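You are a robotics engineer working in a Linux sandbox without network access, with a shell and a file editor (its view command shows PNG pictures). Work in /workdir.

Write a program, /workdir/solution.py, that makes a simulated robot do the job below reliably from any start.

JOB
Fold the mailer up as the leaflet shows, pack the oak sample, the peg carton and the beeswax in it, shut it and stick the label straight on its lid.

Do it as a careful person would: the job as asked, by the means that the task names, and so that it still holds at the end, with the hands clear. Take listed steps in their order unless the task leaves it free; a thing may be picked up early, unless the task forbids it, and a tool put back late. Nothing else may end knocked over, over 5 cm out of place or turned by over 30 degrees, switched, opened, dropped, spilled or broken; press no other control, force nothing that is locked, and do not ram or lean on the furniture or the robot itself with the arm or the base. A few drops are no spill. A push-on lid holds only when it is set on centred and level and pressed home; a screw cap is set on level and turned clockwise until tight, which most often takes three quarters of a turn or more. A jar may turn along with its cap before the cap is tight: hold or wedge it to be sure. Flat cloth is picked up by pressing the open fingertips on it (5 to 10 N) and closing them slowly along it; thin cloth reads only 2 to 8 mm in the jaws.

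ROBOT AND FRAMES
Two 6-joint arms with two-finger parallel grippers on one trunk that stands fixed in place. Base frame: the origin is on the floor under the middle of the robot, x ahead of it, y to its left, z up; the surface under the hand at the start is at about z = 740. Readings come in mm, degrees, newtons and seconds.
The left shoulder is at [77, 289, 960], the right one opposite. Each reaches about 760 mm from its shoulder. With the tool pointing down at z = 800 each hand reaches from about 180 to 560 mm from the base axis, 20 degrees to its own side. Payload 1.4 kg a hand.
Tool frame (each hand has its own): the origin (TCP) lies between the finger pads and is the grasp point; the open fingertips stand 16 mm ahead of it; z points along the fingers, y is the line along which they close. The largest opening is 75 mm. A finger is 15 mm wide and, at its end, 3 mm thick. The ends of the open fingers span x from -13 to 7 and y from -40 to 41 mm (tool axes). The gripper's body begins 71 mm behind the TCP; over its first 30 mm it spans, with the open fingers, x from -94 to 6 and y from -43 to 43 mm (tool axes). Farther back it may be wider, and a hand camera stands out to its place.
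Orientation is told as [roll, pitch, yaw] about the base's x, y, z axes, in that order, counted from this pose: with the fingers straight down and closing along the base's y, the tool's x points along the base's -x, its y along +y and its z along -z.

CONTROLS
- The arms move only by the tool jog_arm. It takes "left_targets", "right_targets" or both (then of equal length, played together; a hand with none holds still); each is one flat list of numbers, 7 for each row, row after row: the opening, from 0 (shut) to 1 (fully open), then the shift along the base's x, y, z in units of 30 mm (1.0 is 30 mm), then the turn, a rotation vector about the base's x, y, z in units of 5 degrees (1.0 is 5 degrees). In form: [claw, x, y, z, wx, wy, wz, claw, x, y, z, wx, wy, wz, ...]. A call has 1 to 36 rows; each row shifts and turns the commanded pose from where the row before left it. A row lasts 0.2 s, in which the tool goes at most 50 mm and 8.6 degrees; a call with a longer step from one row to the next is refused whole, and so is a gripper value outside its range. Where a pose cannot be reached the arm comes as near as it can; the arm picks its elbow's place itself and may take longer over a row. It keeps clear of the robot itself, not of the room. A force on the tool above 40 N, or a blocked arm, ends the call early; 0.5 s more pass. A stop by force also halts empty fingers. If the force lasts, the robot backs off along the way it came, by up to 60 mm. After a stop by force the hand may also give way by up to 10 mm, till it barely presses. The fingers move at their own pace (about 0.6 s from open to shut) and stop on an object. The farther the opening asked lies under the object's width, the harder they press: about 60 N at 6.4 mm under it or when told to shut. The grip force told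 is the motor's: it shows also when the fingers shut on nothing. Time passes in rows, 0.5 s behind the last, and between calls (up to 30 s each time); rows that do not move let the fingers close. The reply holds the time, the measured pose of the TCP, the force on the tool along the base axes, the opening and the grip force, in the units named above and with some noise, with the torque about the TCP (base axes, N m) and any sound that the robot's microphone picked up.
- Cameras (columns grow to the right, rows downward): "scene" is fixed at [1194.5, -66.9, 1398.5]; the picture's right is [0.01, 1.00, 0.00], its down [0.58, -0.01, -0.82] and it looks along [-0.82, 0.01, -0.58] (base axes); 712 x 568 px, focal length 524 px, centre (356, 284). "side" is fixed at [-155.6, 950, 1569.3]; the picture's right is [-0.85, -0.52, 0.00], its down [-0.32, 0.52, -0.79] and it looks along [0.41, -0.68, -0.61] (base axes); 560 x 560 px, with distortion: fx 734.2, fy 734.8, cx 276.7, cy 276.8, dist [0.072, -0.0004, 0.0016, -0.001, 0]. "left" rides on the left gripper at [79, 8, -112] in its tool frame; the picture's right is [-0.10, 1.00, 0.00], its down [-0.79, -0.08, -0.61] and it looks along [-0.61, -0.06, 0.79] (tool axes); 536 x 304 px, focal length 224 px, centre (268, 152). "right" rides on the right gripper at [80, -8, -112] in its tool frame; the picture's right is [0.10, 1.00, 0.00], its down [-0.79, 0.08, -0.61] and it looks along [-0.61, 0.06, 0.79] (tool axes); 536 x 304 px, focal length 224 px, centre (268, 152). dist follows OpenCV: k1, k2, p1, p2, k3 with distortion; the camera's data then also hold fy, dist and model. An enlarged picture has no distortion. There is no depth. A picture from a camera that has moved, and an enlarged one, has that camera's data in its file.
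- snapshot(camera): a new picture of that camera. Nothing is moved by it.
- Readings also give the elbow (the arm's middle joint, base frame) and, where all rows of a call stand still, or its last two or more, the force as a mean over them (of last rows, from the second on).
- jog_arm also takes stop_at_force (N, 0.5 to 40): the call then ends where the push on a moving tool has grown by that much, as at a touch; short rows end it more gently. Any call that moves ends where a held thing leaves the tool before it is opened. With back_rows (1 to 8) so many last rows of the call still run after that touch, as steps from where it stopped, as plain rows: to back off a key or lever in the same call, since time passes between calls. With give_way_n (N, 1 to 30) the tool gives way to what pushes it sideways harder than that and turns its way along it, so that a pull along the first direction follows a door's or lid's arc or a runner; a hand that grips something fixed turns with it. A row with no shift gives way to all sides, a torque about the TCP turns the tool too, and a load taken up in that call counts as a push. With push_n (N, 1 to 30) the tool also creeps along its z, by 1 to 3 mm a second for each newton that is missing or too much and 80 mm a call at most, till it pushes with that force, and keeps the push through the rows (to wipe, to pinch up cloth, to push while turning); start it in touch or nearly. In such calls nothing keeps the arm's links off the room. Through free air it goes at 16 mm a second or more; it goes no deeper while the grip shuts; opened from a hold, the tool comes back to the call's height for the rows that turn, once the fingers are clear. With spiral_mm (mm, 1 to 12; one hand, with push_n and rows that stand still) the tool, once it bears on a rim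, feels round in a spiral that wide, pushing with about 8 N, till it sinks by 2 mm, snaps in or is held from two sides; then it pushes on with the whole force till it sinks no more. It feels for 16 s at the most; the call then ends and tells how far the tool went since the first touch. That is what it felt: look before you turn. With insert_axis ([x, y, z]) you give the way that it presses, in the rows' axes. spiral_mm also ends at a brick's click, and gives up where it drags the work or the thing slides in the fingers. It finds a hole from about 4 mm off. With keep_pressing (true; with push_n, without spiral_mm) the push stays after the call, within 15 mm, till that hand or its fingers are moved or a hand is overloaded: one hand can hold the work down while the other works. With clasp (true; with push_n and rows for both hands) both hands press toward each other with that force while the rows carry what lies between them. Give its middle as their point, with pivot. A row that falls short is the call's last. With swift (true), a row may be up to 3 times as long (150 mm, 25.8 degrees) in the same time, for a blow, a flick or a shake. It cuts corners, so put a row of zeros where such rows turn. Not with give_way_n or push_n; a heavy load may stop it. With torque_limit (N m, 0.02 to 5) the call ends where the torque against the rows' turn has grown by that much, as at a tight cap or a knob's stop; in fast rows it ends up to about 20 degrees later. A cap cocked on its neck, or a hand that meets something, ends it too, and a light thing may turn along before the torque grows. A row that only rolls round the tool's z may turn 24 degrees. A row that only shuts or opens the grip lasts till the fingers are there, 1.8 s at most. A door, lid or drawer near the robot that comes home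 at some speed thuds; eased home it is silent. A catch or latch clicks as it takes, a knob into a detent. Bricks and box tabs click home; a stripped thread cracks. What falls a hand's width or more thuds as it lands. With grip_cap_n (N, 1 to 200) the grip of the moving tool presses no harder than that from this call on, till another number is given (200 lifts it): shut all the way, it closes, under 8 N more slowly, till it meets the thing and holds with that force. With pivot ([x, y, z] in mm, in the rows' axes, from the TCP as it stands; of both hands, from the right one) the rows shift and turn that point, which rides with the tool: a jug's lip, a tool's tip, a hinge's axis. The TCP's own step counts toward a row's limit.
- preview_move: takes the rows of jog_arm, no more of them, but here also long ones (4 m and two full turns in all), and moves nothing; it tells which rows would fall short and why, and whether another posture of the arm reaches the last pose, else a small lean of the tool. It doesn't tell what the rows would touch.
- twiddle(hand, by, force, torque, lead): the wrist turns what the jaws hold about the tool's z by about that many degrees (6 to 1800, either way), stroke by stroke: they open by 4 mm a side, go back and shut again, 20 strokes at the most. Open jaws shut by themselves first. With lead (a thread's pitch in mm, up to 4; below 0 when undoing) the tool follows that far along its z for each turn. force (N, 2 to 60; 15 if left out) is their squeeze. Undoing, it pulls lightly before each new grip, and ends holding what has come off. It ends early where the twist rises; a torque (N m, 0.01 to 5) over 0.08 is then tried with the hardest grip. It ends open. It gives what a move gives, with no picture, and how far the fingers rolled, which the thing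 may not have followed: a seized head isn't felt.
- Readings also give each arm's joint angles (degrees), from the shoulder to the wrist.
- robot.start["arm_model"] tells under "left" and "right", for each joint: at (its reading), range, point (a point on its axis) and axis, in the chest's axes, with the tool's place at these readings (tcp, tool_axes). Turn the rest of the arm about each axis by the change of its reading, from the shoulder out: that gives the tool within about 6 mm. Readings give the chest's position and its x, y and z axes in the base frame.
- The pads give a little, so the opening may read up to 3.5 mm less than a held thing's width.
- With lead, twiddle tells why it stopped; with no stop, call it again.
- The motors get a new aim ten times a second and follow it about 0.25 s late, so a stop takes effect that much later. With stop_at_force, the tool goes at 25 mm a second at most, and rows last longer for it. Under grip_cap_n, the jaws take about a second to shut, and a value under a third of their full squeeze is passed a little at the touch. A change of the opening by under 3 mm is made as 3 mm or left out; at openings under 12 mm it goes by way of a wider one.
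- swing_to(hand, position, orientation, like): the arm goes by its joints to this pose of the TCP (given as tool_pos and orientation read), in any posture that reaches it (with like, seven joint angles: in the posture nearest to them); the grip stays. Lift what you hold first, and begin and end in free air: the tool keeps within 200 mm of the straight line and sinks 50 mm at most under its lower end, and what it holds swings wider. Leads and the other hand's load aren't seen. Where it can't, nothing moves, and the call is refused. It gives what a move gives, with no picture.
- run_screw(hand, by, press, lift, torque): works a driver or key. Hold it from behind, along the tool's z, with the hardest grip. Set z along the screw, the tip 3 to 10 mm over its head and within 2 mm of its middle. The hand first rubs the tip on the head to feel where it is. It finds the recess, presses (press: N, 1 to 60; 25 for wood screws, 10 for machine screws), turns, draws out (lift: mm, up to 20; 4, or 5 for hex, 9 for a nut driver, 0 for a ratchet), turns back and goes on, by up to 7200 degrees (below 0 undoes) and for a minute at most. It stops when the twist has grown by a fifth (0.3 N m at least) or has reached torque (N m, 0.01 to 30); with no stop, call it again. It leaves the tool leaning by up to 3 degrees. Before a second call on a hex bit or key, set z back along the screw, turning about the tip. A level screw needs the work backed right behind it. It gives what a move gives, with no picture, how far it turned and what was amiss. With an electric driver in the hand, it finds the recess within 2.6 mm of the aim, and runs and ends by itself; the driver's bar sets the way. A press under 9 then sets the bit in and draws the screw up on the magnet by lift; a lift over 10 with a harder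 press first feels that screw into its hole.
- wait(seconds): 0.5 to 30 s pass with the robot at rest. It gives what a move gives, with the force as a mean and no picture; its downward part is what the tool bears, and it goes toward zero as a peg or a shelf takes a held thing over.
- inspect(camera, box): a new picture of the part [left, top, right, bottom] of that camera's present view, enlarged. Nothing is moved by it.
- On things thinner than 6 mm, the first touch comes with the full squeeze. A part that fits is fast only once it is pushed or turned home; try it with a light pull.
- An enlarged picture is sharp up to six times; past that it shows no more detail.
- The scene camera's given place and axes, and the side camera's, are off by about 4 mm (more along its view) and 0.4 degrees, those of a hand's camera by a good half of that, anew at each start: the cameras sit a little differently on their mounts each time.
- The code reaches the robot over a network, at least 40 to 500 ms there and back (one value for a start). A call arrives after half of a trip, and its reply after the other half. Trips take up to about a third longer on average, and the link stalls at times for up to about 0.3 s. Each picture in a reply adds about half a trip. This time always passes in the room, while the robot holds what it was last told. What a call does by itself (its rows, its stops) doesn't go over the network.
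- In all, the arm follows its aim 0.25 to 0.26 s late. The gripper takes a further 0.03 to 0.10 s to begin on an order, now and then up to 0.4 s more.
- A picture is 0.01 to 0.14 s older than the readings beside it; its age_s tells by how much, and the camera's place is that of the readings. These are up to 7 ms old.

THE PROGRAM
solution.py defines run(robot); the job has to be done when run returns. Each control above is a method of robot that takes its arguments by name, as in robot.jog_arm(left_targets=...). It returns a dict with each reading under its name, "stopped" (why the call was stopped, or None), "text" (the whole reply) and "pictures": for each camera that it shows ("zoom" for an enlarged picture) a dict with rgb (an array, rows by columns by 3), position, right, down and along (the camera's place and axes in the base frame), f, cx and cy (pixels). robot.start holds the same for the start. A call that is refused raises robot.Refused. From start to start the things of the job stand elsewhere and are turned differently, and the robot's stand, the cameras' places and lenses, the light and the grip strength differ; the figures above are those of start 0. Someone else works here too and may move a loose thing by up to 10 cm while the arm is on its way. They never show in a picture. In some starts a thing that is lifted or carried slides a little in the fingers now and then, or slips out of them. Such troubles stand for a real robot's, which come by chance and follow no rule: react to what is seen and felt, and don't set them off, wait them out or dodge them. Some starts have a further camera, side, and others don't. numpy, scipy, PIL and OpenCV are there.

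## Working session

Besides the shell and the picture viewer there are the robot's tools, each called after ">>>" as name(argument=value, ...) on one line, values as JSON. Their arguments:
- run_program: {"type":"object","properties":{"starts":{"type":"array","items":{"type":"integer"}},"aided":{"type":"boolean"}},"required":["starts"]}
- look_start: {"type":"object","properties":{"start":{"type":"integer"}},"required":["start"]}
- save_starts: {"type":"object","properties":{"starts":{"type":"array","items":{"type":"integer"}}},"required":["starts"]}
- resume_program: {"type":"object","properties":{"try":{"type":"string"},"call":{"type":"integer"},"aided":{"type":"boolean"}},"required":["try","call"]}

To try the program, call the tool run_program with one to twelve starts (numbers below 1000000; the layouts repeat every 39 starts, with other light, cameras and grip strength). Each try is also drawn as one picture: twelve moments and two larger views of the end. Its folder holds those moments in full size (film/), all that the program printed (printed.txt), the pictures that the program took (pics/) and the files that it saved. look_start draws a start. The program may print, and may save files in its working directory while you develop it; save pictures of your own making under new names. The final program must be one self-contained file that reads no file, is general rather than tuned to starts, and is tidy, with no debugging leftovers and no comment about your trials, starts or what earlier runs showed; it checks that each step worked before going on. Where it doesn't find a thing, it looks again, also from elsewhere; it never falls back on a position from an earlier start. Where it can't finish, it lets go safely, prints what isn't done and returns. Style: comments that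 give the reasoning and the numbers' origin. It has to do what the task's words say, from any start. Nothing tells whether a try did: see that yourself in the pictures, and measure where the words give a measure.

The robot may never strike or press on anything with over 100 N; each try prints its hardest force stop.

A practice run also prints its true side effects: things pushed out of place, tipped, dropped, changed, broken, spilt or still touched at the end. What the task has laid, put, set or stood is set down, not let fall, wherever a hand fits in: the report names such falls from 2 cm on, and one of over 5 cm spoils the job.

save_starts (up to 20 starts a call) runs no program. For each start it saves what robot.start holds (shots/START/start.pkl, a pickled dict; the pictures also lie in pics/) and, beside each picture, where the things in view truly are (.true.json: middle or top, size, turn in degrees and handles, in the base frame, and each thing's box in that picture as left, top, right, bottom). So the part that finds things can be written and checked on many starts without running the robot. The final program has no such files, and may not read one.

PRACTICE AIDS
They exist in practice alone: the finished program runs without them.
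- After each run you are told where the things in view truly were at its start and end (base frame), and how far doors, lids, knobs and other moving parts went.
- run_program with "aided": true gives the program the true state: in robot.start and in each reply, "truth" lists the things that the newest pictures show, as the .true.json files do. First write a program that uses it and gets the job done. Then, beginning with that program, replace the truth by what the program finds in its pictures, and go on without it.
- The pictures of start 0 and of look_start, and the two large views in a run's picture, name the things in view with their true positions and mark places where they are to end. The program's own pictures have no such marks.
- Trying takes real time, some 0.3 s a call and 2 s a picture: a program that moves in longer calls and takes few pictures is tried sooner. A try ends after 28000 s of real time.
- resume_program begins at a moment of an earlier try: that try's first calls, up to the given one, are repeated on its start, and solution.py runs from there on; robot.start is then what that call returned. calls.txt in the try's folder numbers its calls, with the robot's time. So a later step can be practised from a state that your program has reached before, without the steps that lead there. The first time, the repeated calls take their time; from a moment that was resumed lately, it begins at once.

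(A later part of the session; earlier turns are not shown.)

```bash
cd /workdir && cat src/l_label.py src/m_plan.py src/n_job.py src/y_dev.py
```

```text
# ---------------------------------------------------------------- the label

# Where the leaflet shows the label, in the mailer's frame.
LABEL_SPOT = shift(20.5, 0, 72)
# The label hangs 87 mm from the grip, and has to pass over the feeder and the box.
LABEL_WAY = 175
LID_HOLDS = [aim((89, 27, 73), -59, (22, 8)), aim((89, 20, 73), -75, (28, 14)), aim((88, 0, 73), -90, (25, 8))]


def label_jaws(slant, side, tilt, free, width=0.0):
    """The jaws round the label's near end, in its frame. They come in `slant` degrees off its length, with either
    `side` up, and the label is bent up by `tilt` about a line `free` mm from the grip."""
    grip, fingers = np.array([-22 * sin(slant), -37, 0]), np.array([sin(slant), cos(slant), 0])
    level = pose(np.c_[np.cross(side * Z, fingers), side * Z, fingers], grip) @ shift(z=-12)
    return Aim(spin(-X, tilt, grip + free * Y) @ level, width)


def under_edge(slant, side, tilt, raised, behind=0.0):
    """The lower pad on the label's edge while that is bent up by `raised` degrees, 29 mm from the feeder's rim.
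    The upper fingertip stays 13 mm over the label."""
    width = np.interp(raised, (0, tilt), (min((17 * sin(tilt) + 13) / cos(tilt), OPEN), 16))
    edge = 29 * np.array([0, cos(tilt) - cos(raised), sin(raised) - sin(tilt)])
    return label_jaws(slant, side, tilt, 16, width).moved(shift(*edge + (width / 2 - behind) * np.array([0, sin(tilt), cos(tilt)])))


def laying(slant, side, tilt, turn, free, width=0.0, back=0.0):
    return label_jaws(slant, side, tilt, free, width).moved(LABEL_SPOT @ spin(Z, turn) @ shift(y=-back))


def leaving(*plan):
    return [laying(*plan, 14, 14, back) for back in (0, 36)]


class Labeller(Shutter):
    """The feeder stands on the right, so the right hand takes the label."""

    def plan_label(self):
        """The grip's slant and side, the tilts at the feeder and on the lid, and the label's turn on the lid."""
        feeder, box = self.room.feeder()[:1], [(self.world.floor(), (-95, -61, 0), (95, 61, 60))]
        slants, sides, tilts = np.arange(-75, 76, 7.5), (1, -1), np.array([30, 40, 45, 50, 55, 60, 66])

        def costs(frame, boxes, poses):
            aims = [[one.moved(frame) for one in poses(slant, side, tilt)] for slant in slants for side in sides for tilt in tilts]
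            margins = []
            for stage in [*zip(*aims), [raised_to(way[-1], TABLE + LABEL_WAY) for way in aims]]:
                tools, widths = np.array([one.tool for one in stage]), np.array([one.width for one in stage])
                margins += [self.hand_margins("right", tools, boxes, widths), (hand_points(tools, widths)[0][..., 2].min(1) - TABLE) / 12]
            return shortfall(np.min(margins, 0)).reshape(-1, len(tilts))

        take = 0.004 * np.abs(tilts - 57) + costs(self.room.label.frame(), feeder, lambda *grip: [
            under_edge(*grip, 0, 7), under_edge(*grip, 0, 7).drawn_back(35), label_jaws(*grip, 16), label_jaws(*grip, 90)])
        plans = []
        for turn in (0, 180):
            lay = 0.006 * np.abs(tilts - 45) + costs(self.world.floor(), feeder + box, lambda *grip: [*leaving(*grip, turn), laying(*grip, turn, 87)])
            for k, (slant, side) in enumerate((slant, side) for slant in slants for side in sides):
                gap = self.best_hold(leaving(slant, side, tilts[lay[k].argmin()], turn))[1]
                plans.append((take[k].min() + lay[k].min() + shortfall(gap / 30) + 0.002 * abs(slant) + turn / 1000,
                              slant, side, tilts[take[k].argmin()], tilts[lay[k].argmin()], turn))
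        self.say('label plan', min(plans))
        self.require(min(plans)[0] < 1.5, "the label cannot be reached")
        return min(plans)[1:]

    def look_at_label(self):
        """Looks down on the label's place with the right hand; tells whether the label is there."""
        label = self.room.label
        overs = [aim(solid(label.place, TABLE + 140), camera, solid(lean * heading(camera), 0), OPEN)
                 for lean in (0, -12, 12) for camera in range(0, 360, 15)]
        margins = self.hand_margins("right", np.array([over.tool for over in overs]), self.room.feeder())
        self.travel("right", overs[np.argmax(np.minimum(margins, 2))], 120)
        return self.spot(label, self.toned([self.view("right")]), 130)

    def take_label(self, slant, side, tilt):
        frame = self.room.label.frame()
        around = under_edge(slant, side, tilt, 0, 7).moved(frame)
        self.travel("right", around.drawn_back(35), 130, within=2)
        self.go(right=[around], within=1.5, speed=60)
        self.push(30, 1, right=[under_edge(slant, side, tilt, raised).moved(frame) for raised in steps(0, tilt, 12)])
        self.push(50, 4, grip_cap_n=200, right=[label_jaws(slant, side, tilt, 16).moved(frame)]); self.show("label pinched", "right")
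        peeled = label_jaws(slant, side, tilt, 90).moved(frame)
        self.push(50, 1, right=[peeled, raised_to(peeled, TABLE + LABEL_WAY)]); self.show("label peeled", "right")

    def best_hold(self, clear_of):
        """The way for the left hand to hold the shut box that keeps farthest from the right hand's aims, and that gap."""
        def gap(hold):
            both = self.placed("left", [hold] * len(clear_of)), self.placed("right", clear_of)
            return arms_apart(*[(np.array([one.tool for one in aims]), np.array([one.width for one in aims])) for aims in both]).min()

        return max(((hold, gap(hold)) for hold in LID_HOLDS), key=lambda pair: pair[1])

    def hold_lid(self, *clear_of):
        on = self.best_hold(clear_of)[0]
        self.travel("left", self.placed("left", [on.moved(shift(25, 0, 40))])[0], 105)
        self.move("left", on.moved(shift(z=7)), within=2)
        self.press("left", on, on.but(force=(-3, 0, -16)), rest=1); self.show("holds", "left")

    def lay_label(self, *plan):
        """Rolls the label on from its far end. The lower pad sticks to the glue, and is drawn out from under the tail."""
        self.move("right", laying(*plan, 87).moved(shift(z=14)), within=1.5, speed=90); self.show("label over", "right")
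        self.press("right", laying(*plan, 80), speed=40, rest=1)
        self.press("right", laying(*plan, 14), speed=40, rest=1); self.show("label laid", "right")
        opened, drawn = leaving(*plan)
        self.hold_lid(opened, drawn)
        self.press("right", opened, rest=3)
        self.press("right", drawn, speed=40, rest=1); self.show("label left", "right")
        self.move("right", drawn.moved(shift(z=35)))
        self.let_go("left")

    def wipe_label(self, turn):
        """Strokes across the label with the shut fingertips, which are 15 mm wide, from its far end to its tail."""
        lanes = np.linspace(43, -43, 7) * cos(turn)
        path = [touch(apply(LABEL_SPOT, (side * 32 * (-1) ** k, lane, 0)), -Z, -90, (20, 0), 0, (side * (-1) ** k, 0, -4))
                for k, lane in enumerate(lanes) for side in (-1, 1)]
        above = [end.but(force=NOTHING).moved(shift(z=8)) for end in (path[0], path[-1])]
        self.travel("right", self.placed("right", above)[0], 105, within=2)
        self.hold_lid(*path)
        self.press("right", *path, above[1], speed=70); self.show("wiped", "right")
        self.park("right")
        self.let_go("left")

    def stick_label(self):
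        label = self.room.label
        self.park(*HANDS)
        self.survey()
        self.stand_by("left")
        for _ in range(4):
            if not self.look_at_label():
                self.search_for(label)
                continue
            slant, side, at_feeder, on_lid, turn = self.plan_label()
            self.take_label(slant, side, at_feeder)
            (over,) = self.placed("right", [laying(slant, side, on_lid, turn, 87)])
            self.travel("right", raised_to(over, TABLE + LABEL_WAY), LABEL_WAY, speed=110)
            if not self.spot(label, self.toned([self.view("scene")]), 20):
                break
        else:
            raise Hindered("the label did not come off the feeder")
        self.park("left")
        self.survey((), 3, ("left", "scene"))
        self.lay_label(slant, side, on_lid, turn)
        self.wipe_label(turn)
        self.survey()
        spot = self.world.floor() @ LABEL_SPOT
        label.place, label.yaw, label.base = flat(spot[:3, 3]), bearing(flat(spot[:3, 0])), 70
        self.require(self.spot(label, self.toned([self.view(hand) for hand in HANDS]), 50), "the label is not on the lid")
        self.require(abs(label.yaw - bearing(flat(spot[:3, 0]))) < 6, "the label is crooked")


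# ---------------------------------------------------------------- choosing where to fold

class Rehearsal(Shutter):
    """Goes through the moves without the robot, with the mailer at the origin, and notes where hands and card get to."""

    def __init__(self, rig):
        self.world = World(rig.robot.start)
        self.arms = {hand: Arm(self.world, hand, rig.robot.start) for hand in HANDS}
        for hand, arm in self.arms.items():
            arm.aim = self.placed(hand, [PARKED])[0]
        self.moments, self.card, self.aside, self.clicks = [], [], set(), 0

    def play(self, paths, *_, **options):
        self.aside -= set(paths)
        for k in range(max(map(len, paths.values()))):
            ends = {hand: paths[hand][min(k, len(paths[hand]) - 1)] if hand in paths else arm.aim for hand, arm in self.arms.items()}
            count = int(max(np.abs(between(self.arms[hand].aim.tool, ends[hand].tool) / (30, 30, 30, 15, 15, 15)).max() for hand in paths)) + 1
            self.moments += [{hand: arm.aim.toward(ends[hand], (i + 1) / count) for hand, arm in self.arms.items() if hand not in self.aside}
                             for i in range(count)]
            for hand in paths:
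                self.arms[hand].aim = ends[hand]
        self.card.append(card_points(self.world.frames()))
        self.clicks += 2

    def go(self, speed=None, within=None, **paths):
        self.play(paths)

    def insist(self, hand, path, *_, **options):
        self.play({hand: path})

    def route(self, hand, goal, height):
        return [raised_to(self.arms[hand].aim.but(force=NOTHING), TABLE + height), goal]

    def stand_by(self, *hands):
        self.park(*hands)
        self.aside |= set(hands)

    def survey(self, *_, **options):
        return 1

    def require(self, holds, complaint):
        pass

    def show(self, *_):
        pass


class Script:
    """What a rehearsal needs, wherever the mailer lies."""

    def __init__(self, rehearsal):
        def distinct(hands, moments):
            moments = [moment for moment in moments if all(hand in moment for hand in hands)]
            tools = np.array([[moment[hand].tool for hand in hands] for moment in moments])
            keep = thinned((tools[..., :3, :] * (60, 60, 60, 1)).reshape(len(tools), -1), 15)
            return [(tools[keep, k], np.array([moments[i][hand].width for i in keep])) for k, hand in enumerate(hands)]

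        def underside(points):
            points = points[np.argsort(points[:, 2])]
            return points[thinned(points[:, :2], 10)]

        def swept(moments):
            return underside(np.vstack([hand_points(*distinct([hand], moments)[0])[0].reshape(-1, 3) for hand in HANDS]))

        self.poses = {hand: distinct([hand], rehearsal.moments)[0] for hand in HANDS}
        pairs = distinct(HANDS, rehearsal.moments)
        lie = shift(390) @ spin(Z, -90)
        nearest = np.argsort(arms_apart(*[(lie @ tools, widths) for tools, widths in pairs]))[:40]
        self.pairs = [(tools[nearest], widths[nearest]) for tools, widths in pairs]
        self.hands = swept(rehearsal.moments)
        # The robot checks the commanded pose, which lies some 1.5 mm farther for each newton.
        self.commanded = swept([{hand: one.moved(shift(*1.5 * one.force)).but(OPEN) for hand, one in moment.items()}
                                for moment in rehearsal.moments])
        self.card = underside(np.vstack(rehearsal.card))

    def margins(self, world, room, x, y, yaw):
        lie = shift(x, y) @ spin(Z, yaw)
        hands, card = apply(lie, self.hands), apply(lie, self.card)
        tips = hands[hands[:, 2] < TABLE + 5]
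        return np.r_[room.clearance(hands, room.feeder()).min() / 14, room.clearance(card, room.feeder()).min() / 12,
                     outside(apply(lie, self.commanded), *CROSSBAR).min() / 16, -room.off_table(flat(tips)).max(initial=-99) / 12,
                     arms_apart(*[(lie @ tools, widths) for tools, widths in self.pairs]).min() / 25,
                     np.concatenate([arm_margins(world, room, hand, lie @ self.poses[hand][0]).min(1) for hand in HANDS])]


def rehearse(rig):
    rehearsal, scripts = Rehearsal(rig), {}
    for part, moves in (("ears", rehearsal.ear_steps()), ("box", rehearsal.box_steps()), ("lid", rehearsal.lid_steps())):
        rehearsal.moments, rehearsal.card = [], []
        for step in moves:
            step.action()
        scripts[part] = Script(rehearsal)
    return scripts


# ---------------------------------------------------------------- the job

def area(points):
    """The part of the table's grid that points cover."""
    covered = np.zeros(TABLE_GRID.shape, np.uint8)
    cells = (flat(points) - TABLE_GRID[0, 0]) / CELL + 0.5 + 0.5j
    covered[tuple(np.clip(part, 0, n - 1).astype(int) for part, n in zip((cells.real, cells.imag), covered.shape))] = 1
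    return cv2.morphologyEx(covered, cv2.MORPH_CLOSE, np.ones((8, 8))) > 0


class Packer(Labeller):
    def cost(self, parts, lie):
        return sum(shortfall(self.scripts[part].margins(self.world, self.room, *lie)).sum() for part in parts)

    def best_lie(self, *parts):
        """Where the mailer has to lie for these parts of the job, and how short of room the arms still are there."""
        def cost(lie):
            return self.cost(parts, lie) + 1e-6 * np.sum(((lie - (390, 5, -90)) * (3, 1, 4)) ** 2)

        tried = sorted((np.array([x, y, yaw]) for x in (340, 370, 400) for y in range(-150, 151, 50) for yaw in (-125, -110, -95, -80)), key=cost)
        found = min((minimize(cost, lie, method="Nelder-Mead", options=dict(
            initial_simplex=lie + np.r_[np.zeros((1, 3)), np.diag([15, 25, 6])], xatol=1, fatol=0.02, maxfev=60))
            for lie in tried[:3]), key=lambda result: result.fun)
        return found.x, found.fun

    def choose_lies(self):
        both, cost = self.best_lie("ears", "box")
        self.lies = {"ears": both, "box": both, "lid": self.best_lie("lid")[0]}
        if cost > 0.6:
            (ears, first), (box, second) = self.best_lie("ears"), self.best_lie("box")
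            if first + second < cost - 0.3:
                self.lies.update(ears=ears, box=box)
        self.say('lies', self.lies, cost)

    def busy_area(self):
        """Where the blank will slide along, and where card and hands will come down to the goods' height."""
        parts = [apply(lying(lie), EDGE_POINT) for lie in self.way_to(self.lies["ears"], [])]
        for part, lie in self.lies.items():
            script = self.scripts[part]
            points = apply(shift(*lie[:2]) @ spin(Z, lie[2]), np.vstack([script.hands, script.card]))
            parts.append(points[points[:, 2] < TABLE + 32])
        # Beside the box, the hand needs room to take a good.
        return Plan(area(np.vstack(parts + [solid(grid(flat(self.lies["lid"]) + 45, 155, 175, 10), 0).reshape(-1, 3)])))

    def clear_table(self):
        busy = self.busy_area()

        def room_of(good):
            return busy.distance[good.beyond(TABLE_GRID, good.place, good.yaw) < 0].min()

        for good in sorted(self.room.goods, key=room_of):
            if room_of(good) < 22:
                self.carry(good, *self.depots(good, busy), 25)

    def settle(self, part):
        """Brings the mailer to where this part of the job can be done, unless it lies well enough."""
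        goal = self.lies[part]
        for _ in range(8):
            off = np.linalg.norm(self.short_of(goal) * LIE_SCALE)
            if off < 9 or off < 40 and self.cost([part], self.lie()) < self.cost([part], goal) + 0.15:
                return self.park(*HANDS)
            (self.drag if self.angle("right inner") > 80 else self.slide)(goal)
        raise Hindered("the mailer could not be brought within reach")

    def packed(self, good):
        return np.all(np.abs(apply(inverse(self.world.floor()), solid(good.place, TABLE))[:2]) < (65, 38))

    def pack(self, good):
        """The fingers only fit in the middle of the box, so the goods are stacked there."""
        self.park(*HANDS)
        self.survey()
        below = sum(other.size[2] for other in self.room.goods if self.packed(other))
        self.carry(good, [self.world.floor() @ shift(0, 0, CARD + below) @ spin(Z, 180)], [0], 97, -210 * self.world.floor()[:3, 0])
        self.press("left", self.own("left").but(OPEN), rest=1)
        if not self.spot(good, self.toned([self.view("left")]), 60):
            self.search_for(good)

    def recover(self, ranges):
        """Sets down what is carried, lets go of all, draws the hands back and looks at everything afresh."""
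        self.withdraw()
        for cameras in (HANDS, HANDS + tuple(self.fixed)):
            try:
                return self.survey(ranges, 12, cameras)
            except Hindered:
                pass

    def withdraw(self):
        good, self.carrying = self.carrying, None
        for arm in self.arms.values():
            arm.restart()
        if good and self.arms["left"].width > good.size[1] - 6:
            held = self.arms["left"].aim
            self.push(50, 2, left=[held.moved(shift(z=TABLE + 4 - apply(held.tool, held.at)[2]))])
            self.arms["left"].restart()
        loose = {hand: arm.aim.but(min(max(arm.width + 8, 30), OPEN)) for hand, arm in self.arms.items()}
        self.push(rest=3, grip_cap_n=200, **{hand: [one] for hand, one in loose.items()})
        self.go(speed=90, **{hand: [one.drawn_back(60 * (one.tool[2, 3] < TABLE + 90 or one.tool[2, 2] > -0.8))] for hand, one in loose.items()})
        within_reach = np.abs(self.short_of((390, 0, -90)) / (70, 200, 40)).max() < 1
        (self.park if within_reach else self.stand_by)(*HANDS)
        for hand in HANDS:
            if self.arms[hand].adrift:
                self.anchor(hand)
        if good:
            good.base = 0
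            self.search_for(good)

    def attempt(self, what, action, done, ranges=(), tries=4):
        for _ in range(tries):
            try:
                action()
                if done():
                    return
                self.say('NOT DONE', what)
            except (Hindered, self.robot.Refused) as trouble:
                self.say('TROUBLE', what, trouble)
            self.recover(ranges)
            if done() and ranges:
                return
        raise Hindered(f"could not {what}")

    def fold(self, part, step):
        def action():
            if not any(map(self.holds, HANDS)):
                self.settle(part)
            step.action()

        self.attempt(step.what, action, lambda: self.angle(step.crease) > step.least, step.ranges)

    def prepare(self):
        self.explore()
        self.choose_lies()

    def agenda(self):
        """What is to be done, in order."""
        self.scripts = rehearse(self)
        return [("look round", self.prepare),
                ("make room", partial(self.attempt, "make room", self.clear_table, lambda: True)),
                *((step.what, partial(self.fold, "ears", step)) for step in self.ear_steps()),
                *((step.what, partial(self.fold, "box", step)) for step in self.box_steps()),
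                ("bring the box", partial(self.attempt, "bring the box", partial(self.settle, "lid"), lambda: True)),
                *((f"pack {k}", lambda k=k: self.attempt("pack", partial(self.pack, self.room.goods[k]), partial(self.packed, self.room.goods[k]))) for k in range(3)),
                *((step.what, partial(self.fold, "lid", step)) for step in self.lid_steps()),
                ("stick the label", self.stick_label)]


import resource, pickle, os, copy, time, traceback, glob, re
np.set_printoptions(precision=1, suppress=True, linewidth=200)
FAKE = os.environ.get('V'); NUMBER = int(FAKE or re.findall(r'start(\d+)', os.getcwd())[-1])
class Stub:
    def __init__(s, robot, start): s.robot, s.start = robot, start
    def __getattr__(s, k): return getattr(s.robot, k)
def freeze(o):
    if isinstance(o, (Room, Plan, Thing)): return ('#', type(o).__name__, freeze(o.__dict__))
    if callable(o): return ('#', 'fn', o.__name__)
    return {k: freeze(v) for k, v in o.items()} if isinstance(o, dict) else [freeze(v) for v in o] if isinstance(o, list) else o
def thaw(o):
    if isinstance(o, tuple) and o[:1] == ('#',):
        if o[1] == 'fn': return globals()[o[2]]
        r = object.__new__(globals()[o[1]]); r.__dict__.update(thaw(o[2])); return r
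    return {k: thaw(v) for k, v in o.items()} if isinstance(o, dict) else [thaw(v) for v in o] if isinstance(o, list) else o
TOP = globals().get('Packer', Folder)
class Dev(TOP):
    def __init__(s, robot):
        s.n = 0; s.tr = {}; s.fits = []; s.out = open('log.txt', 'a'); s.clock = 0; s.done = None; s.fresh = []; c = None; now = robot.start
        if now['clock'] > 1:
            f = min(glob.glob(f'/workdir/ckpt/{NUMBER}_*.pkl'), key=lambda f: (round(abs(float(f[:-4].split('_')[-1]) - now['clock']), 1), -os.path.getmtime(f)))
            c = pickle.load(open(f, 'rb')); robot = Stub(robot, c.get('start') or pickle.load(open(f'/workdir/ckpt/start{NUMBER}.pkl', 'rb'))); s.say('resumed', f, now['clock'])
        s.upd(robot.start); s.cams = {k: View(v) for k, v in robot.start['pictures'].items() if k not in HANDS}
        super().__init__(robot)
        if c:
            s.__dict__.update(thaw(c['dev'])); s.world.__dict__.update(c['world'])
            for h, a in s.arms.items():
                a.__dict__.update(c[h]); a.aim = Aim(**c[h + 'aim']); a.read(now)
        fit = s.world.fit
        def logged(views, *a, **o):
            w = s.world; g = fit(views, *a, **o)
            if s.done: s.say(f'   look {s.n} {g[0]}/{g[1]}', w.x[w.at['mailer']], ' '.join(f'{s.short(k)}={a:.0f}' for k, a in w.angles().items() if abs(a) > 1.5), '|', s.state())
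            return g
        s.world.fit = logged
    def reckon(s, views, ranges, slid):
        vs = []
        for v in views:
            v = copy.copy(v); v.rgb = v.rgb.clip(0, 255).astype(np.uint8); v.tones = None; vs.append(v.__dict__)
        w = s.world; rec = dict(n=s.n, views=vs, x0=w.x.copy(), P0=w.P.copy(), seen=dict(w.last_seen_at), ranges=ranges, slid=slid, mounts=w.mounts, truth={k: s.tr[k] for k in s.fresh}, old=dict(s.tr))
        try: super().reckon(views, ranges, slid)
        finally: s.dump(dict(rec, x=w.x.copy()))
    def checkpoint(s, name):
        s.done = name
        if FAKE: return
        s.call('wait', seconds=0.5)
        f = f'/workdir/ckpt/start{NUMBER}.pkl'
        if not os.path.exists(f): pickle.dump(s.robot.start, open(f, 'wb'))
        c = dict( dev=freeze({k: v for k, v in s.__dict__.items() if k in ('n', 'tr', 'done') + KEEP}), world={k: v for k, v in s.world.__dict__.items() if k not in ('chains', 'fit')})
        for h, a in s.arms.items(): c[h] = {k: v for k, v in a.__dict__.items() if k not in ('world', 'chain', 'aim')}; c[h + 'aim'] = a.aim.__dict__
        pickle.dump(c, open(f'/workdir/ckpt/{NUMBER}_{name.replace(" ", "-")}_{s.clock}.pkl', 'wb')); s.say(f'== {name} done at call {s.n} t={s.clock:.0f}')
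    def upd(s, r):
        for t in r.get('truth', []): s.tr[t['name']] = t
        if 'truth' in r: s.fresh = [t['name'] for t in r['truth']]
        s.clock = r.get('clock', s.clock)
        if 'left_grip_force' in r: s.last = r
    def call(s, tool, **a):
        r = super().call(tool, **a); s.n += 1; s.upd(r)
        if tool in ('jog_arm', 'swing_to', 'wait'):
            extra = [l for l in r['text'].split('\n') if not any(l.startswith(k) for k in ('clock', 'left_', 'right_', 'chest', 'left joints allow', 'right joints allow', 'stops so far'))]
            extra += [(k, v) for k, v in r.items() if k not in s.robot.start and k != 'truth' and not k.startswith(HANDS)]
            if extra: s.say('  ', s.n, extra)
        return r
    def say(s, *a): print(*a, file=s.out, flush=True)
    def short(s, k): return ''.join(w[0] for w in k.split()) if ' ' in k else k[:2]
    def now(s, k, default=0): return s.tr.get('mailer ' + k, {}).get('now', default)
    def zoom(s, name, P, half):
        v = s.cams[name]; p = v.project(P); h = half * v.f[0] / v.depth(P)
        return s.call('inspect', camera=name, box=[int(p[0] - h), int(p[1] - h), int(p[0] + h), int(p[1] + h)])
    def peek(s, half=200):
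        for n in s.cams: s.zoom(n, s.world.floor()[:3, 3] + (0, 0, 50), half)
    def state(s):
        m = s.tr.get('mailer')
        return ("M=%.0f,%.0f,%.0f,%.0f,%.0f " % (*m['centre'], m['yaw'], m['tilt']) if 'mailer' in s.fresh else '') + ' '.join(s.short(n[7:]) + f"={s.tr[n]['now']:.0f}" for n in s.fresh if abs(s.tr[n].get('now', 0)) >= 1.5)
    def show(s, tag, *hs):
        B = inverse(s.world.floor()); out = f"{s.n} t={s.clock:.0f} {tag}:"
        for h in hs:
            a = s.arms[h]; p = apply(B @ a.tool(), a.aim.at)
            out += f" {h[0]} {np.round(p).astype(int)} err{np.round(p - apply(B @ a.aim.tool, a.aim.at)).astype(int)} w{a.width:.1f} g{s.last[h + '_grip_force']:.0f} F{np.round(B[:3, :3] @ a.force).astype(int)}"
        s.say(out, s.state())
    def seen(s, th, score, place, yaw):
        t = s.tr.get(th.name); e = ''
        if t: e = 'err %.1f %.1f %.1f z=%.0f tilt=%.0f%s' % ((place - flat(t['centre'])).real, (place - flat(t['centre'])).imag, 0 if th.corner else (yaw - t['yaw'] + 90) % 180 - 90, t['centre'][2], t['tilt'], '' if th.name in s.fresh else ' old')
        s.say(f'   seen {s.n} {th.name} {score:.2f} {place:.0f} {yaw:.0f}', e)
    def dump(s, fit):
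        with open('fits.pkl', 'ab') as f: pickle.dump(fit, f)
    def save(s):
        pickle.dump(dict(start={k: v for k, v in s.robot.start.items() if k != 'pictures'}), open('log.pkl', 'wb'))
KEEP = ('room', 'lies')
def run(robot):
    t0 = time.time(); d = Dev(robot); todo = stages(d); names = [n for n, _ in todo]
    try:
        for name, step in todo[names.index(d.done) + 1 if d.done else 0:]:
            step(); d.checkpoint(name)
    except Exception as e: d.say('FAILED', name, traceback.format_exc() if not isinstance(e, Hindered) else e)
    d.say('END', d.n, d.clock, 'cpu', round(time.process_time()), 'wall', round(time.time() - t0), 'MB', resource.getrusage(0).ru_maxrss // 1000)
    d.save()
```

```bash
cd /workdir && cat src/b_see.py src/c_world.py src/f_find.py
```

```text
# ---------------------------------------------------------------- pictures

def balanced(rgb):
    """Takes out a camera's colour cast: the wooden table gets 0.68 of its red as blue, the card 2.2 times."""
    red, green, blue = rgb[::3, ::3].reshape(-1, 3).T + 1
    tints = []
    for ratio, kind in ((0.68, (red > 1.2 * blue) & (red > 70) & (green > 0.75 * red) & (green < 0.97 * red)),
                        (2.2, (blue > 1.65 * red) & (blue > 55) & (green > 1.25 * red))):
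        if kind.mean() > 0.03:
            tints.append(np.median(blue[kind] / red[kind]) / ratio)
    tint = np.clip(np.mean(tints), 0.8, 1.25) if tints else 1.0
    return rgb * np.float32([tint ** 0.5, 1, tint ** -0.5])


class View:
    """A picture with its camera."""

    def __init__(self, picture):
        self.rgb = balanced(np.asarray(picture["rgb"]).astype(np.float32))
        axes = np.array([picture["right"], picture["down"], picture["along"]], float).T
        self.told = pose(Rotation.from_matrix(axes).as_matrix(), picture["position"])
        self.camera = self.told
        self.f = np.array([picture["f"], picture.get("fy", picture["f"])])
        self.centre = np.array([picture["cx"], picture["cy"]]) - 0.5
        self.dist = picture.get("dist")
        self.size = np.array(self.rgb.shape[1::-1])

    def project(self, points):
        d = apply(inverse(self.camera), points)
        xy = d[..., :2] / np.maximum(d[..., 2:], 1e-3)
        if self.dist is not None:
            k1, k2, p1, p2, k3 = self.dist
            x, y = xy[..., 0], xy[..., 1]
            r2 = np.minimum(x * x + y * y, 2.0)
            k = 1 + r2 * (k1 + r2 * (k2 + r2 * k3))
            xy = np.stack([x * k + 2 * p1 * x * y + p2 * (r2 + 2 * x * x),
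                           y * k + 2 * p2 * x * y + p1 * (r2 + 2 * y * y)], -1)
        return xy * self.f + self.centre

    def depth(self, points):
        return (np.asarray(points, float) - self.camera[:3, 3]) @ self.camera[:3, 2]

    def shows(self, points, margin=0):
        p = self.project(points)
        return (self.depth(points) > 30) & np.all((p >= margin) & (p <= self.size - 1 - margin), -1)


def pick(image, pixels):
    """The image's values at a table of pixels; not a number outside of it."""
    p = np.clip(pixels, -99, 9999).astype(np.float32)
    return cv2.remap(image, p[..., 0], p[..., 1], cv2.INTER_LINEAR,
                     borderMode=cv2.BORDER_CONSTANT, borderValue=(np.nan,) * 3)


def robust_step(J, misses, width, prior, start):
    """Least squares that pays little heed to misses far over `width`; `prior` pulls start + step to zero."""
    step = np.zeros(len(start))
    for _ in range(6):
        weight = 1 / (1 + ((misses - J @ step) / width) ** 2) ** 2 / (2 * width) ** 2
        information = J.T @ (J * weight[:, None]) + prior
        step = np.linalg.solve(information, J.T @ (weight * misses) - prior @ start)
    return step, information


def nominal_mount(hand):
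    s = 1 if hand == "left" else -1
    axes = [[-0.0975 * s, 0.9952, 0], [-0.7871, -0.077 * s, -0.612], [-0.6091, -0.0597 * s, 0.7908]]
    return pose(Rotation.from_matrix(np.array(axes).T).as_matrix(), (79.5, 7.75 * s, -111.35))


# A finger's outline as its camera sees it, in tool axes with y counted from the pad.
FINGER_BACK = [(6, y, z) for y, z in ((2.67, 14), (3.01, 12), (3.35, 10), (3.89, 7), (4.42, 4), (5.14, 0), (5.84, -4),
                                      (6.55, -8), (7.51, -12), (9.15, -16), (10.83, -20), (12.51, -24), (14.18, -28))]
FINGER_PAD = [(x, 0, z) for x, z in ((-8.12, 13), (-9.93, 11), (-12.52, 8), (-16.12, 4), (-19.13, 0), (-21.68, -4),
                                     (-24.24, -8), (-26.82, -12), (-29.42, -16), (-31.94, -20))]
FINGER_END = [(6, 1.5, 15.49)]


def find_mount(view, hand):
    """Where the camera truly sits in the tool's frame, from the outline of the dark, fully open fingers."""
    nominal = nominal_mount(hand)
    bright = view.rgb.max(2)
    lines = [(np.array(line) + 37.5 * Y) * (1, s, 1) for s in (1, -1) for line in (FINGER_BACK, FINGER_PAD, FINGER_END)]
    view.camera = nominal
    normals = []
    for line, sense in zip(lines, (1, -1, 0, -1, 1, 0)):
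        across = np.gradient(view.project(line), axis=0)[:, ::-1] * (1, -1) if sense else np.array([[0, -1.0]])
        normals += [unit(a) * (sense * np.sign(a[0]) or 1) for a in across]
    points, normals = np.concatenate(lines), np.array(normals)

    def pixels(error):
        view.camera = nudge(error, nominal[:3, 3]) @ nominal
        return view.project(points)

    error = np.zeros(6)
    for reach in (14, 12, 8, 4, 2):
        p = pixels(error)
        steps = np.arange(-reach - 3, reach + 3.1, 0.5)
        line = pick(bright, p[:, None] + normals[:, None] * steps[:, None])
        rise = line[:, 4:] - line[:, :-4]
        contrast = rise / (line[:, :-4] + 15)
        near = contrast[:, 3:-3].argmax(1)[:, None] + np.arange(7)
        weight = np.maximum(np.take_along_axis(rise, near, 1), 1e-3) ** 2
        misses = (weight * steps[near + 2]).sum(1) / weight.sum(1)
        J = np.stack([((pixels(error + e / 20) - p) * normals).sum(1) * 20 for e in np.eye(6)], 1)
        clear = contrast.max(1) > 0.15
        error = error + robust_step(J[clear], misses[clear], reach / 8,
                                    np.diag(np.array([3, 3, 3, 0.2, 0.2, 0.2]) ** -2), error)[0]
    return nudge(error, nominal[:3, 3]) @ nominal, np.mean(clear & (np.abs(misses) < 0.6))


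def hand_mask(view, tool, width):
    """The part of a picture that a gripper covers."""
    mask = np.zeros(view.size[::-1], np.uint8)
    blade = np.array([(7, -1, 17), (7, 4, 17), (-8, -1, 17), (7, 10, -12), (7, 31, -62), (-57, -1, -26), (7, -1, -62),
                      (-98, -1, -44), (-98, 28, -62), (-98, -1, -62)]) + width / 2 * Y
    body = [(x, y, z) for x in (7, -98) for y in (-56, 56) for z in (-60, -100)]
    for part in (blade, blade * (1, -1, 1), body):
        points = apply(tool, part)
        if view.depth(points).min() > 5:
            hull = cv2.convexHull(np.round(np.clip(view.project(points), -3000, 3000)).astype(np.int32))
            cv2.fillConvexPoly(mask, hull, 1)
    return mask


def card_votes(view):
    """At half size: 1 where a view shows blue card, -1 where it shows wood, 0 where the robot may be in the way."""
    red, _, blue = cv2.resize(view.rgb, None, fx=0.5, fy=0.5, interpolation=cv2.INTER_AREA).transpose(2, 0, 1)
    return (blue > 1.45 * red + 3).astype(np.float32) - (red > 1.2 * blue + 3)


def silhouette(view, frames, shape):
    """The half-size pixels that the blank covers."""
    mask = np.zeros(shape, np.uint8)
    for name, frame in frames.items():
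        corners = apply(frame, PANELS[name][3])
        if view.depth(corners).min() > 10:
            cv2.fillPoly(mask, [np.round(view.project(corners) * 4 - 2).astype(np.int32)], 1, shift=3)
    return mask


def first_card(frames, eye, points):
    """How far beyond each point the ray from the eye first meets the blank (mm; below 0 in front of it)."""
    nearest = np.full(len(points), np.inf)
    for k, frame in enumerate(frames.values()):
        back = inverse(frame)
        origin, rays = apply(back, eye), (points - eye) @ back[:3, :3].T
        t = (CARD / 2 - origin[2]) / np.where(np.abs(rays[:, 2]) < 1e-6, 1e-6, rays[:, 2])
        hit = (t > 0) & (owner_at(origin + rays * t[:, None]) == k + 1)
        nearest[hit] = np.minimum(nearest[hit], t[hit])
    return (nearest - 1) * np.linalg.norm(points - eye, axis=1)


class Edges:
    """The blank's edges that a view should show, and where it does show them."""

    def __init__(self, view, frames, hidden):
        eye = view.camera[:3, 3]
        T = np.array(list(frames.values()))[EDGE_PANEL]
        middle = card_points(frames)
        out = np.einsum("nij,nj->ni", T[:, :3, :3], EDGE_NORMAL)
        sight = (eye - middle) / np.linalg.norm(eye - middle, axis=1, keepdims=True)
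        facing = (sight * T[:, :3, 2]).sum(1)
        points = middle + T[:, :3, 2] * np.sign(facing)[:, None] * CARD / 2
        across = np.cross(np.cross(T[:, :3, 2], out), sight)
        across /= np.maximum(np.linalg.norm(across, axis=1, keepdims=True), 1e-9)
        across *= np.sign((across * out).sum(1))[:, None]
        scale = view.f[0] / np.maximum(view.depth(points), 1)
        # Against more card an edge shows only by its brown cut face, if that is over a pixel wide.
        gap = np.maximum(3.5, 2.5 / scale)[:, None]
        bare = np.isinf(first_card(frames, eye, points + across * gap))
        cut_width = -CARD * np.sign(facing) * (across * T[:, :3, 2]).sum(1) * scale
        keep = view.shows(points, 4) & (np.abs(facing) > 0.17) & (first_card(frames, eye, points) > -4)
        keep &= bare | (EDGE_CUT & (cut_width > 1.2))
        pixels = view.project(points)
        ij = np.clip(np.round(pixels), 0, view.size - 1).astype(int)
        keep &= hidden[ij[:, 1], ij[:, 0]] == 0
        self.panel, self.points, self.bare = EDGE_PANEL[keep], points[keep], bare[keep]
        self.pixels = pixels[keep]
        along = view.project(self.points + np.cross(T[keep, :3, 2], out[keep]) / 10) - self.pixels
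        normal = along[:, ::-1] * (1, -1) / np.maximum(np.linalg.norm(along, axis=1, keepdims=True), 1e-9)
        # Pixels along the normal for each millimetre that a point moves along x, y and z.
        slope = np.stack([((view.project(self.points + e / 10) - self.pixels) * normal).sum(1) * 10 for e in (X, Y, Z)], 1)
        sense = np.sign((slope * across[keep]).sum(1))[:, None]
        self.normal, self.scale = normal * sense, np.linalg.norm(slope, axis=1)
        self.across = slope * sense / self.scale[:, None]

    def search(self, view, reach):
        """For each point, how many mm outward the nearest end of the blue lies, and whether there is one in reach."""
        n = int(min(self.scale.max() * reach, 100)) + 8
        steps = np.arange(-n, n + 1)
        line = pick(view.rgb, self.pixels[:, None] + self.normal[:, None] * steps[:, None])
        # Wood and cut edges have 0.68 of their red as blue, so this is near zero on both.
        blue = line[..., 2] - 0.68 * line[..., 0]
        card = line[..., 2] > 1.45 * line[..., 0] + 3
        warm = line[..., 0] > 1.12 * line[..., 2] + 2
        k = np.arange(3, len(steps) - 7)
        level = np.where(self.bare, 0.5, 0.62)[:, None] * (blue[:, k - 2] + blue[:, k - 3]) / 2
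        edge = card[:, k - 2] & card[:, k - 3] & (blue[:, k] >= level) & (blue[:, k + 1] < level)
        # Grey beyond an edge is the robot in front of the card; but behind the raised lid there may be anything.
        warm |= ~card & (self.bare & (self.points[:, 2] > TABLE + 100))[:, None]
        edge &= np.where(self.bare[:, None], warm[:, k + 2] | warm[:, k + 4] | warm[:, k + 7],
                         warm[:, k + 1] | warm[:, k + 2] | card[:, k + 4] | card[:, k + 7])
        distance = np.where(edge, np.abs(steps[k] + 0.5), np.inf)
        best, rows = distance.argmin(1), np.arange(len(distance))
        a, b = blue[rows, k[best]], blue[rows, k[best] + 1]
        offset = steps[k[best]] + (a - level[rows, best]) / np.maximum(a - b, 1e-3)
        found = distance.min(1) < np.maximum(self.scale * reach, 2)
        return np.where(found, offset, 0) / self.scale, found


# ---------------------------------------------------------------- what is known

class World:
    """A Kalman filter over the errors of both arms, the fixed cameras, the mailer's place and its creases."""

    def __init__(self, start):
        self.chains = {hand: Chain(start, hand) for hand in HANDS}
        spread = {"mailer": [30, 30, 10], "creases": [0.2] * len(CREASES)}
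        for hand in HANDS:
            spread[hand, "joints"] = [1, 1.5, 1.5, 3, 3, 3]
            spread[hand, "base"] = [10, 10, 8, 0.7, 0.7, 0.7]
            spread[hand, "tool"] = [1, 1, 1]
            spread[hand, "sag"] = [0.15, 0.15, 0.2]
            spread[hand, "play"] = [0.04, 0.03, 0.03, 0.07, 0.07, 0.07]
            spread[hand, "drift"] = DRIFT
        for camera in ("scene", "side"):
            spread[camera] = [5, 5, 5, 0.4, 0.4, 0.4]
        ends = np.cumsum([len(s) for s in spread.values()])
        self.at = {key: np.arange(end - len(s), end) for (key, s), end in zip(spread.items(), ends)}
        self.x = np.zeros(ends[-1])
        self.P = np.diag(np.concatenate(list(spread.values())) ** 2.0)
        for hand in HANDS:
            self.x[self.at[hand, "sag"]] = (0.28, 0.1, 0.42)
            self.x[self.at[hand, "play"]] = (-0.14, -0.02, 0, -0.03, -0.04, -0.08)
        self.mounts = {hand: nominal_mount(hand) for hand in HANDS}
        self.last_seen_at = {hand: self.chains[hand].at for hand in HANDS}

    def floor(self):
        x, y, yaw = self.x[self.at["mailer"]]
        return shift(x, y, TABLE) @ spin(Z, yaw)

    def angles(self):
        return dict(zip(CREASES, self.x[self.at["creases"]]))

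    def frames(self):
        return panel_frames(self.floor(), self.angles())

    def reset(self, index, values, spread):
        self.x[index] = values
        self.P[index, :] = self.P[:, index] = 0
        self.P[index, index] = np.square(spread)

    def index(self, crease):
        return self.at["creases"][CREASES.index(crease)]

    def expect(self, crease, angle, spread):
        self.reset([self.index(crease)], angle, spread)

    def loosen(self, mm, degrees):
        """The mailer may have slid by about that much."""
        index = self.at["mailer"]
        self.P[index, index] += np.square([mm, mm, degrees])

    def sag(self, hand, q):
        """What each of the three pitch joints bears: the reach of the next joint's middle, in units of 250 mm."""
        tool, points, axes = self.chains[hand].forward(q)
        middles = np.array([points[3], (points[3] + points[5]) / 2, (points[5] + tool[:3, 3]) / 2])
        return np.cross(middles - points[1:4], -Z) @ axes[1] / (250, 250, 100)

    def correction(self, hand, q, way):
        """The pose that carries the tool from where it is read to where it is."""
        chain, x, at = self.chains[hand], self.x, self.at
        error = x[at[hand, "joints"]] + x[at[hand, "drift"]] + x[at[hand, "play"]] * way
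        error[1:4] += x[at[hand, "sag"]] * self.sag(hand, q)
        return (nudge(x[at[hand, "base"]], chain.points[0]) @ chain.forward(q + error)[0]
                @ shift(*x[at[hand, "tool"]]) @ inverse(chain.forward(q)[0]))

    def place(self, view):
        """Sets the view's camera; returns a point and how the camera moves about it with each unknown."""
        A = np.zeros((6, len(self.x)))
        if view.name not in HANDS:
            about = view.told[:3, 3]
            view.camera = nudge(self.x[self.at[view.name]], about) @ view.told
            A[:, self.at[view.name]] = np.eye(6)
            return about, A
        hand, chain = view.name, self.chains[view.name]
        tool = self.correction(hand, view.q, view.way) @ view.told @ inverse(nominal_mount(hand))
        view.camera = tool @ self.mounts[hand]
        J = chain.jacobian(view.q)
        A[:, self.at[hand, "joints"]] = A[:, self.at[hand, "drift"]] = J
        A[:, self.at[hand, "sag"]] = J[:, 1:4] * self.sag(hand, view.q)
        A[:, self.at[hand, "play"]] = J * view.way
        A[:, self.at[hand, "base"]] = np.eye(6)
        A[:3, self.at[hand, "base"][3:]] = np.radians(np.cross(np.eye(3), tool[:3, 3] - chain.points[0])).T
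        A[:3, self.at[hand, "tool"]] = tool[:3, :3]
        return tool[:3, 3], A

    def wander(self, hand, q):
        """The part of an arm's error that no model holds fades as the arm leaves the place where it was seen."""
        kept = 0.8 * np.exp(-np.linalg.norm(q - self.last_seen_at[hand]) / 60)
        index = self.at[hand, "drift"]
        self.x[index] *= kept
        self.P[index, :] *= kept
        self.P[:, index] *= kept
        self.P[index, index] += (1 - kept ** 2) * np.square(DRIFT)
        self.last_seen_at[hand] = q

    def misses(self, view, reach):
        """How far the view's edges lie from where they are expected, and how the unknowns move them."""
        about, A = self.place(view)
        frames = self.frames()
        edges = Edges(view, frames, view.hidden)
        if len(edges.points) == 0:
            return edges, np.zeros((0, len(self.x))), np.zeros(0), np.zeros(0, bool)
        misses, found = edges.search(view, reach)
        points, across = edges.points, edges.across
        J = -np.hstack([across, np.radians(np.cross(points - about, across))]) @ A
        J[:, self.at["mailer"]] = np.c_[across[:, :2], np.radians(np.cross(points - frames["floor"][:3, 3], across)[:, 2])]
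        for k, name in enumerate(CREASES):
            _, at, axis, _ = PANELS[name]
            rides = np.array([name in lineage(panel) for panel in PANELS])[edges.panel]
            moment = np.radians(np.cross(points - apply(frames[name], at), across)) @ frames[name][:3, :3] @ axis
            J[:, self.at["creases"][k]] = moment * rides
        return edges, J, misses, found

    def search(self, views, choices):
        """Tries the values of each group of unknowns in turn, and keeps those whose silhouette covers most card.
        Scores are in square millimetres; each degree or millimetre off the expected value costs 4."""
        votes = [card_votes(view) * (2 * view.depth(self.floor()[:3, 3]) / view.f[0]) ** 2 for view in views]
        expected = self.x.copy()

        def score(index, values):
            self.x[index] = values
            frames = self.frames()
            return (sum(np.sum(vote * silhouette(view, frames, vote.shape)) for view, vote in zip(views, votes))
                    - 4 * np.abs(values - expected[index]).max())

        for index, rows in choices * min(len(choices), 3):
            self.x[index] = max([self.x[index], *rows], key=partial(score, index))

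    def fit(self, views, reaches=(12, 8, 5, 3, 2, 2)):
        """Moves the unknowns till the blank's edges lie on those in the views. Returns the share that does."""
        for view in views:
            if view.name in HANDS:
                self.wander(view.name, view.q)
        before, prior = self.x.copy(), np.linalg.inv(self.P)
        for reach in reaches:
            parts = [self.misses(view, reach) for view in views]
            J, misses, found = (np.concatenate([part[k] for part in parts]) for k in (1, 2, 3))
            step, information = robust_step(J[found], misses[found], reach / 3, prior, self.x - before)
            self.x = self.x + step
        self.P = np.linalg.inv(information)
        for view in views:
            self.place(view)
        good = found & (np.abs(misses - J @ step) < 1.2)
        return good.sum(), len(good)


DRIFT = [0.08, 0.1, 0.1, 0.2, 0.2, 0.2]


# ---------------------------------------------------------------- finding things

SIDE = {"left": 1, "right": -1}
WIDE_REACHES = (30, 30, 20, 20, 12, 8, 5, 3, 2, 2)


def flat(points):
    return np.asarray(points)[..., 0] + 1j * np.asarray(points)[..., 1]


def solid(places, z):
    return np.stack(np.broadcast_arrays(np.real(places), np.imag(places), z), -1)


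def bearing(z):
    return np.degrees(np.angle(z))


def heading(degrees):
    return np.exp(1j * np.radians(degrees))


def grid(middle, half_x, half_y, cell):
    return middle + np.arange(-half_x, half_x + 0.1, cell)[:, None] + 1j * np.arange(-half_y, half_y + 0.1, cell)


def ramp(x, zero, one):
    return np.clip((x - zero) / (one - zero), 0, 1)


CELL = 4
TABLE_GRID = grid(500, 400, 720, CELL)


def sample(view, image, places, z):
    """What an image of a view shows of places at the height z; not a number where it shows nothing of them."""
    points = solid(places, z)
    pixels = view.project(points)
    pixels[view.depth(points) < 30] = -9
    values = pick(image, pixels)
    values[pick(np.float32(view.hidden), pixels) > 0] = np.nan
    return values


def tones(view):
    """The logarithms of brightness, red over green and green over blue, each counted from the table's own."""
    red, green, blue = np.log(cv2.GaussianBlur(view.rgb, (0, 0), 0.7) + 3).transpose(2, 0, 1)
    image = np.dstack([green, red - green, green - blue])
    seen = sample(view, image, grid(450, 200, 500, 10), TABLE).reshape(-1, 3)
    wood = seen[(np.abs(seen[:, 1] - 0.22) < 0.17) & (seen[:, 2] > 0.12) & (seen[:, 1] + seen[:, 2] > 0.25)]
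    return (image - (np.median(wood, 0) if len(wood) > 30 else np.nan)).transpose(2, 0, 1)


def mosaic(views, looks, places, z, sharpness=2):
    """The mean of a look over all views, at places; near and steep views count most. Returns their number, too."""
    total, weights, count = 0, 1e-9, 0
    for view in views:
        values = sample(view, np.float32(looks(*np.float32(view.tones))), places, z)
        rise = view.camera[2, 3] - z
        weight = (view.f[0] * rise / (np.abs(places - flat(view.camera[:3, 3])) ** 2 + rise ** 2)) ** sharpness
        seen = np.isfinite(values)
        total, weights, count = total + np.nan_to_num(values) * weight, weights + weight * seen, count + seen
    return np.float32(total / weights), count


# Sheen takes redness and yellowness from the table in the ratio 0.6, so red - 0.6 yellow is a hue.
def looks_like_table(light, red, yellow):
    return ramp(np.abs(red), 0.08, 0.05) * ramp(np.abs(yellow), 0.13, 0.08) * ramp(light, -1.1, -0.8)


def looks_like_card(light, red, yellow):
    return ramp(red + yellow, -0.7, -0.9) * ramp(yellow, -0.3, -0.45)


def looks_like_paper(light, red, yellow):
    return ramp(light, -0.7, -0.2) * ramp(yellow, -0.06, -0.14) * ramp(red + yellow, -0.9, -0.7)


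def looks_like_oak(light, red, yellow):
    return ramp(red - 0.6 * yellow, 0.02, 0.07) * ramp(light, 0.1, -0.1) - 2 * ramp(red, 0.2, 0.35)


def looks_like_carton(light, red, yellow):
    return ramp(red, 0.2, 0.35) * 1.3 + 0.7 * looks_like_paper(light, red, yellow)


def looks_like_wax(light, red, yellow):
    return ramp(red - 0.6 * yellow, -0.06, -0.18) * ramp(yellow, -0.3, -0.18)


def looks_like_label(light, red, yellow):
    return 0.7 * looks_like_paper(light, red, yellow) + 0.5 * ramp(light, -1.2, -0.3)


class Thing:
    """Something with a known outline: its size, its corners' radius and its look, and where it was last found."""

    def __init__(self, name, size, corner, looks, base=0.0):
        self.name, self.size, self.corner, self.looks = name, np.array(size), corner, looks
        self.place, self.yaw, self.base = None, 0.0, base

    def frame(self):
        return shift(self.place.real, self.place.imag, TABLE + self.base) @ spin(Z, self.yaw)

    def beyond(self, places, place, yaw):
        """How far outside of the outline places are."""
        local = (places - place) / heading(yaw)
        x, y = np.abs(local.real) - self.size[0] / 2 + self.corner, np.abs(local.imag) - self.size[1] / 2 + self.corner
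        return np.hypot(np.maximum(x, 0), np.maximum(y, 0)) + np.minimum(np.maximum(x, y), 0) - self.corner

    def pattern(self, places, place, yaw, blur):
        """Weights that give 1 for a look that is 1 inside of the outline and 0 round it."""
        beyond = self.beyond(places, place, yaw)
        weights = -beyond * np.exp(-(beyond / blur) ** 2 / 2)
        return np.float32(np.where(beyond < 0, weights / weights[beyond < 0].sum(), -weights / weights[beyond >= 0].sum()))

    def seek(self, views, allowed):
        """The best match among the allowed places of the table's grid: its score, place and yaw."""
        level = TABLE + self.base + self.size[2] / 2
        image = mosaic(views, self.looks, TABLE_GRID, level, 1)[0]
        found = []
        for yaw in range(0, 180 if self.corner < 20 else 1, 9):
            scores = cv2.filter2D(image, -1, self.pattern(grid(0, 76, 76, CELL), 0, yaw, 8)) * allowed
            found.append((scores.max(), yaw, TABLE_GRID.flat[scores.argmax()]))
        score, yaw, place = max(found, key=lambda match: match[0])
        places = grid(place, 80, 80, 1.25)
        image = mosaic(views, self.looks, places, level)[0]
        x, y, yaw = minimize(lambda p: -np.sum(image * self.pattern(places, p[0] + 1j * p[1], p[2], 5 if self.size[2] else 2.5)),
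                             (place.real, place.imag, yaw), method="Nelder-Mead", options=dict(
                                 initial_simplex=np.r_[np.zeros((1, 3)), 3 * np.eye(3)] + (place.real, place.imag, yaw),
                                 xatol=0.1, fatol=1e-3)).x
        return score, x + 1j * y, yaw


def seek_blank(views):
    """Slides and turns the flat blank's outline over the blue that the views show. Returns its share, x, y and yaw."""
    places = grid(400, 552, 648, 6)
    red, _, blue = np.moveaxis([sample(view, view.rgb, places, TABLE + CARD) for view in views], -1, 0)
    votes = np.float32(np.tanh((blue > 1.45 * red + 3).sum(0) - (red > 1.2 * blue + 3).sum(0)))
    found = []
    for yaw in range(-180, 180, 4):
        inside = np.float32(owner_at(solid(grid(0, 342, 342, 6) / heading(yaw), 0)) > 0)
        pattern = 2 * inside - cv2.dilate(inside, np.ones((9, 9)))
        _, top, _, (j, i) = cv2.minMaxLoc(cv2.matchTemplate(votes, pattern, cv2.TM_CCORR))
        found.append((top / np.abs(pattern).sum(), places[i + 57, j + 57].real, places[i + 57, j + 57].imag, yaw))
    return max(found)


def the_goods():
    return [Thing("oak sample", (95, 52, 16), 0, looks_like_oak), Thing("peg carton", (85, 50, 16), 0, looks_like_carton),
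            Thing("beeswax", (54, 54, 17), 27, looks_like_wax)]


def the_label():
    return Thing("label", (76, 100, 0), 0, looks_like_label, 75)
```

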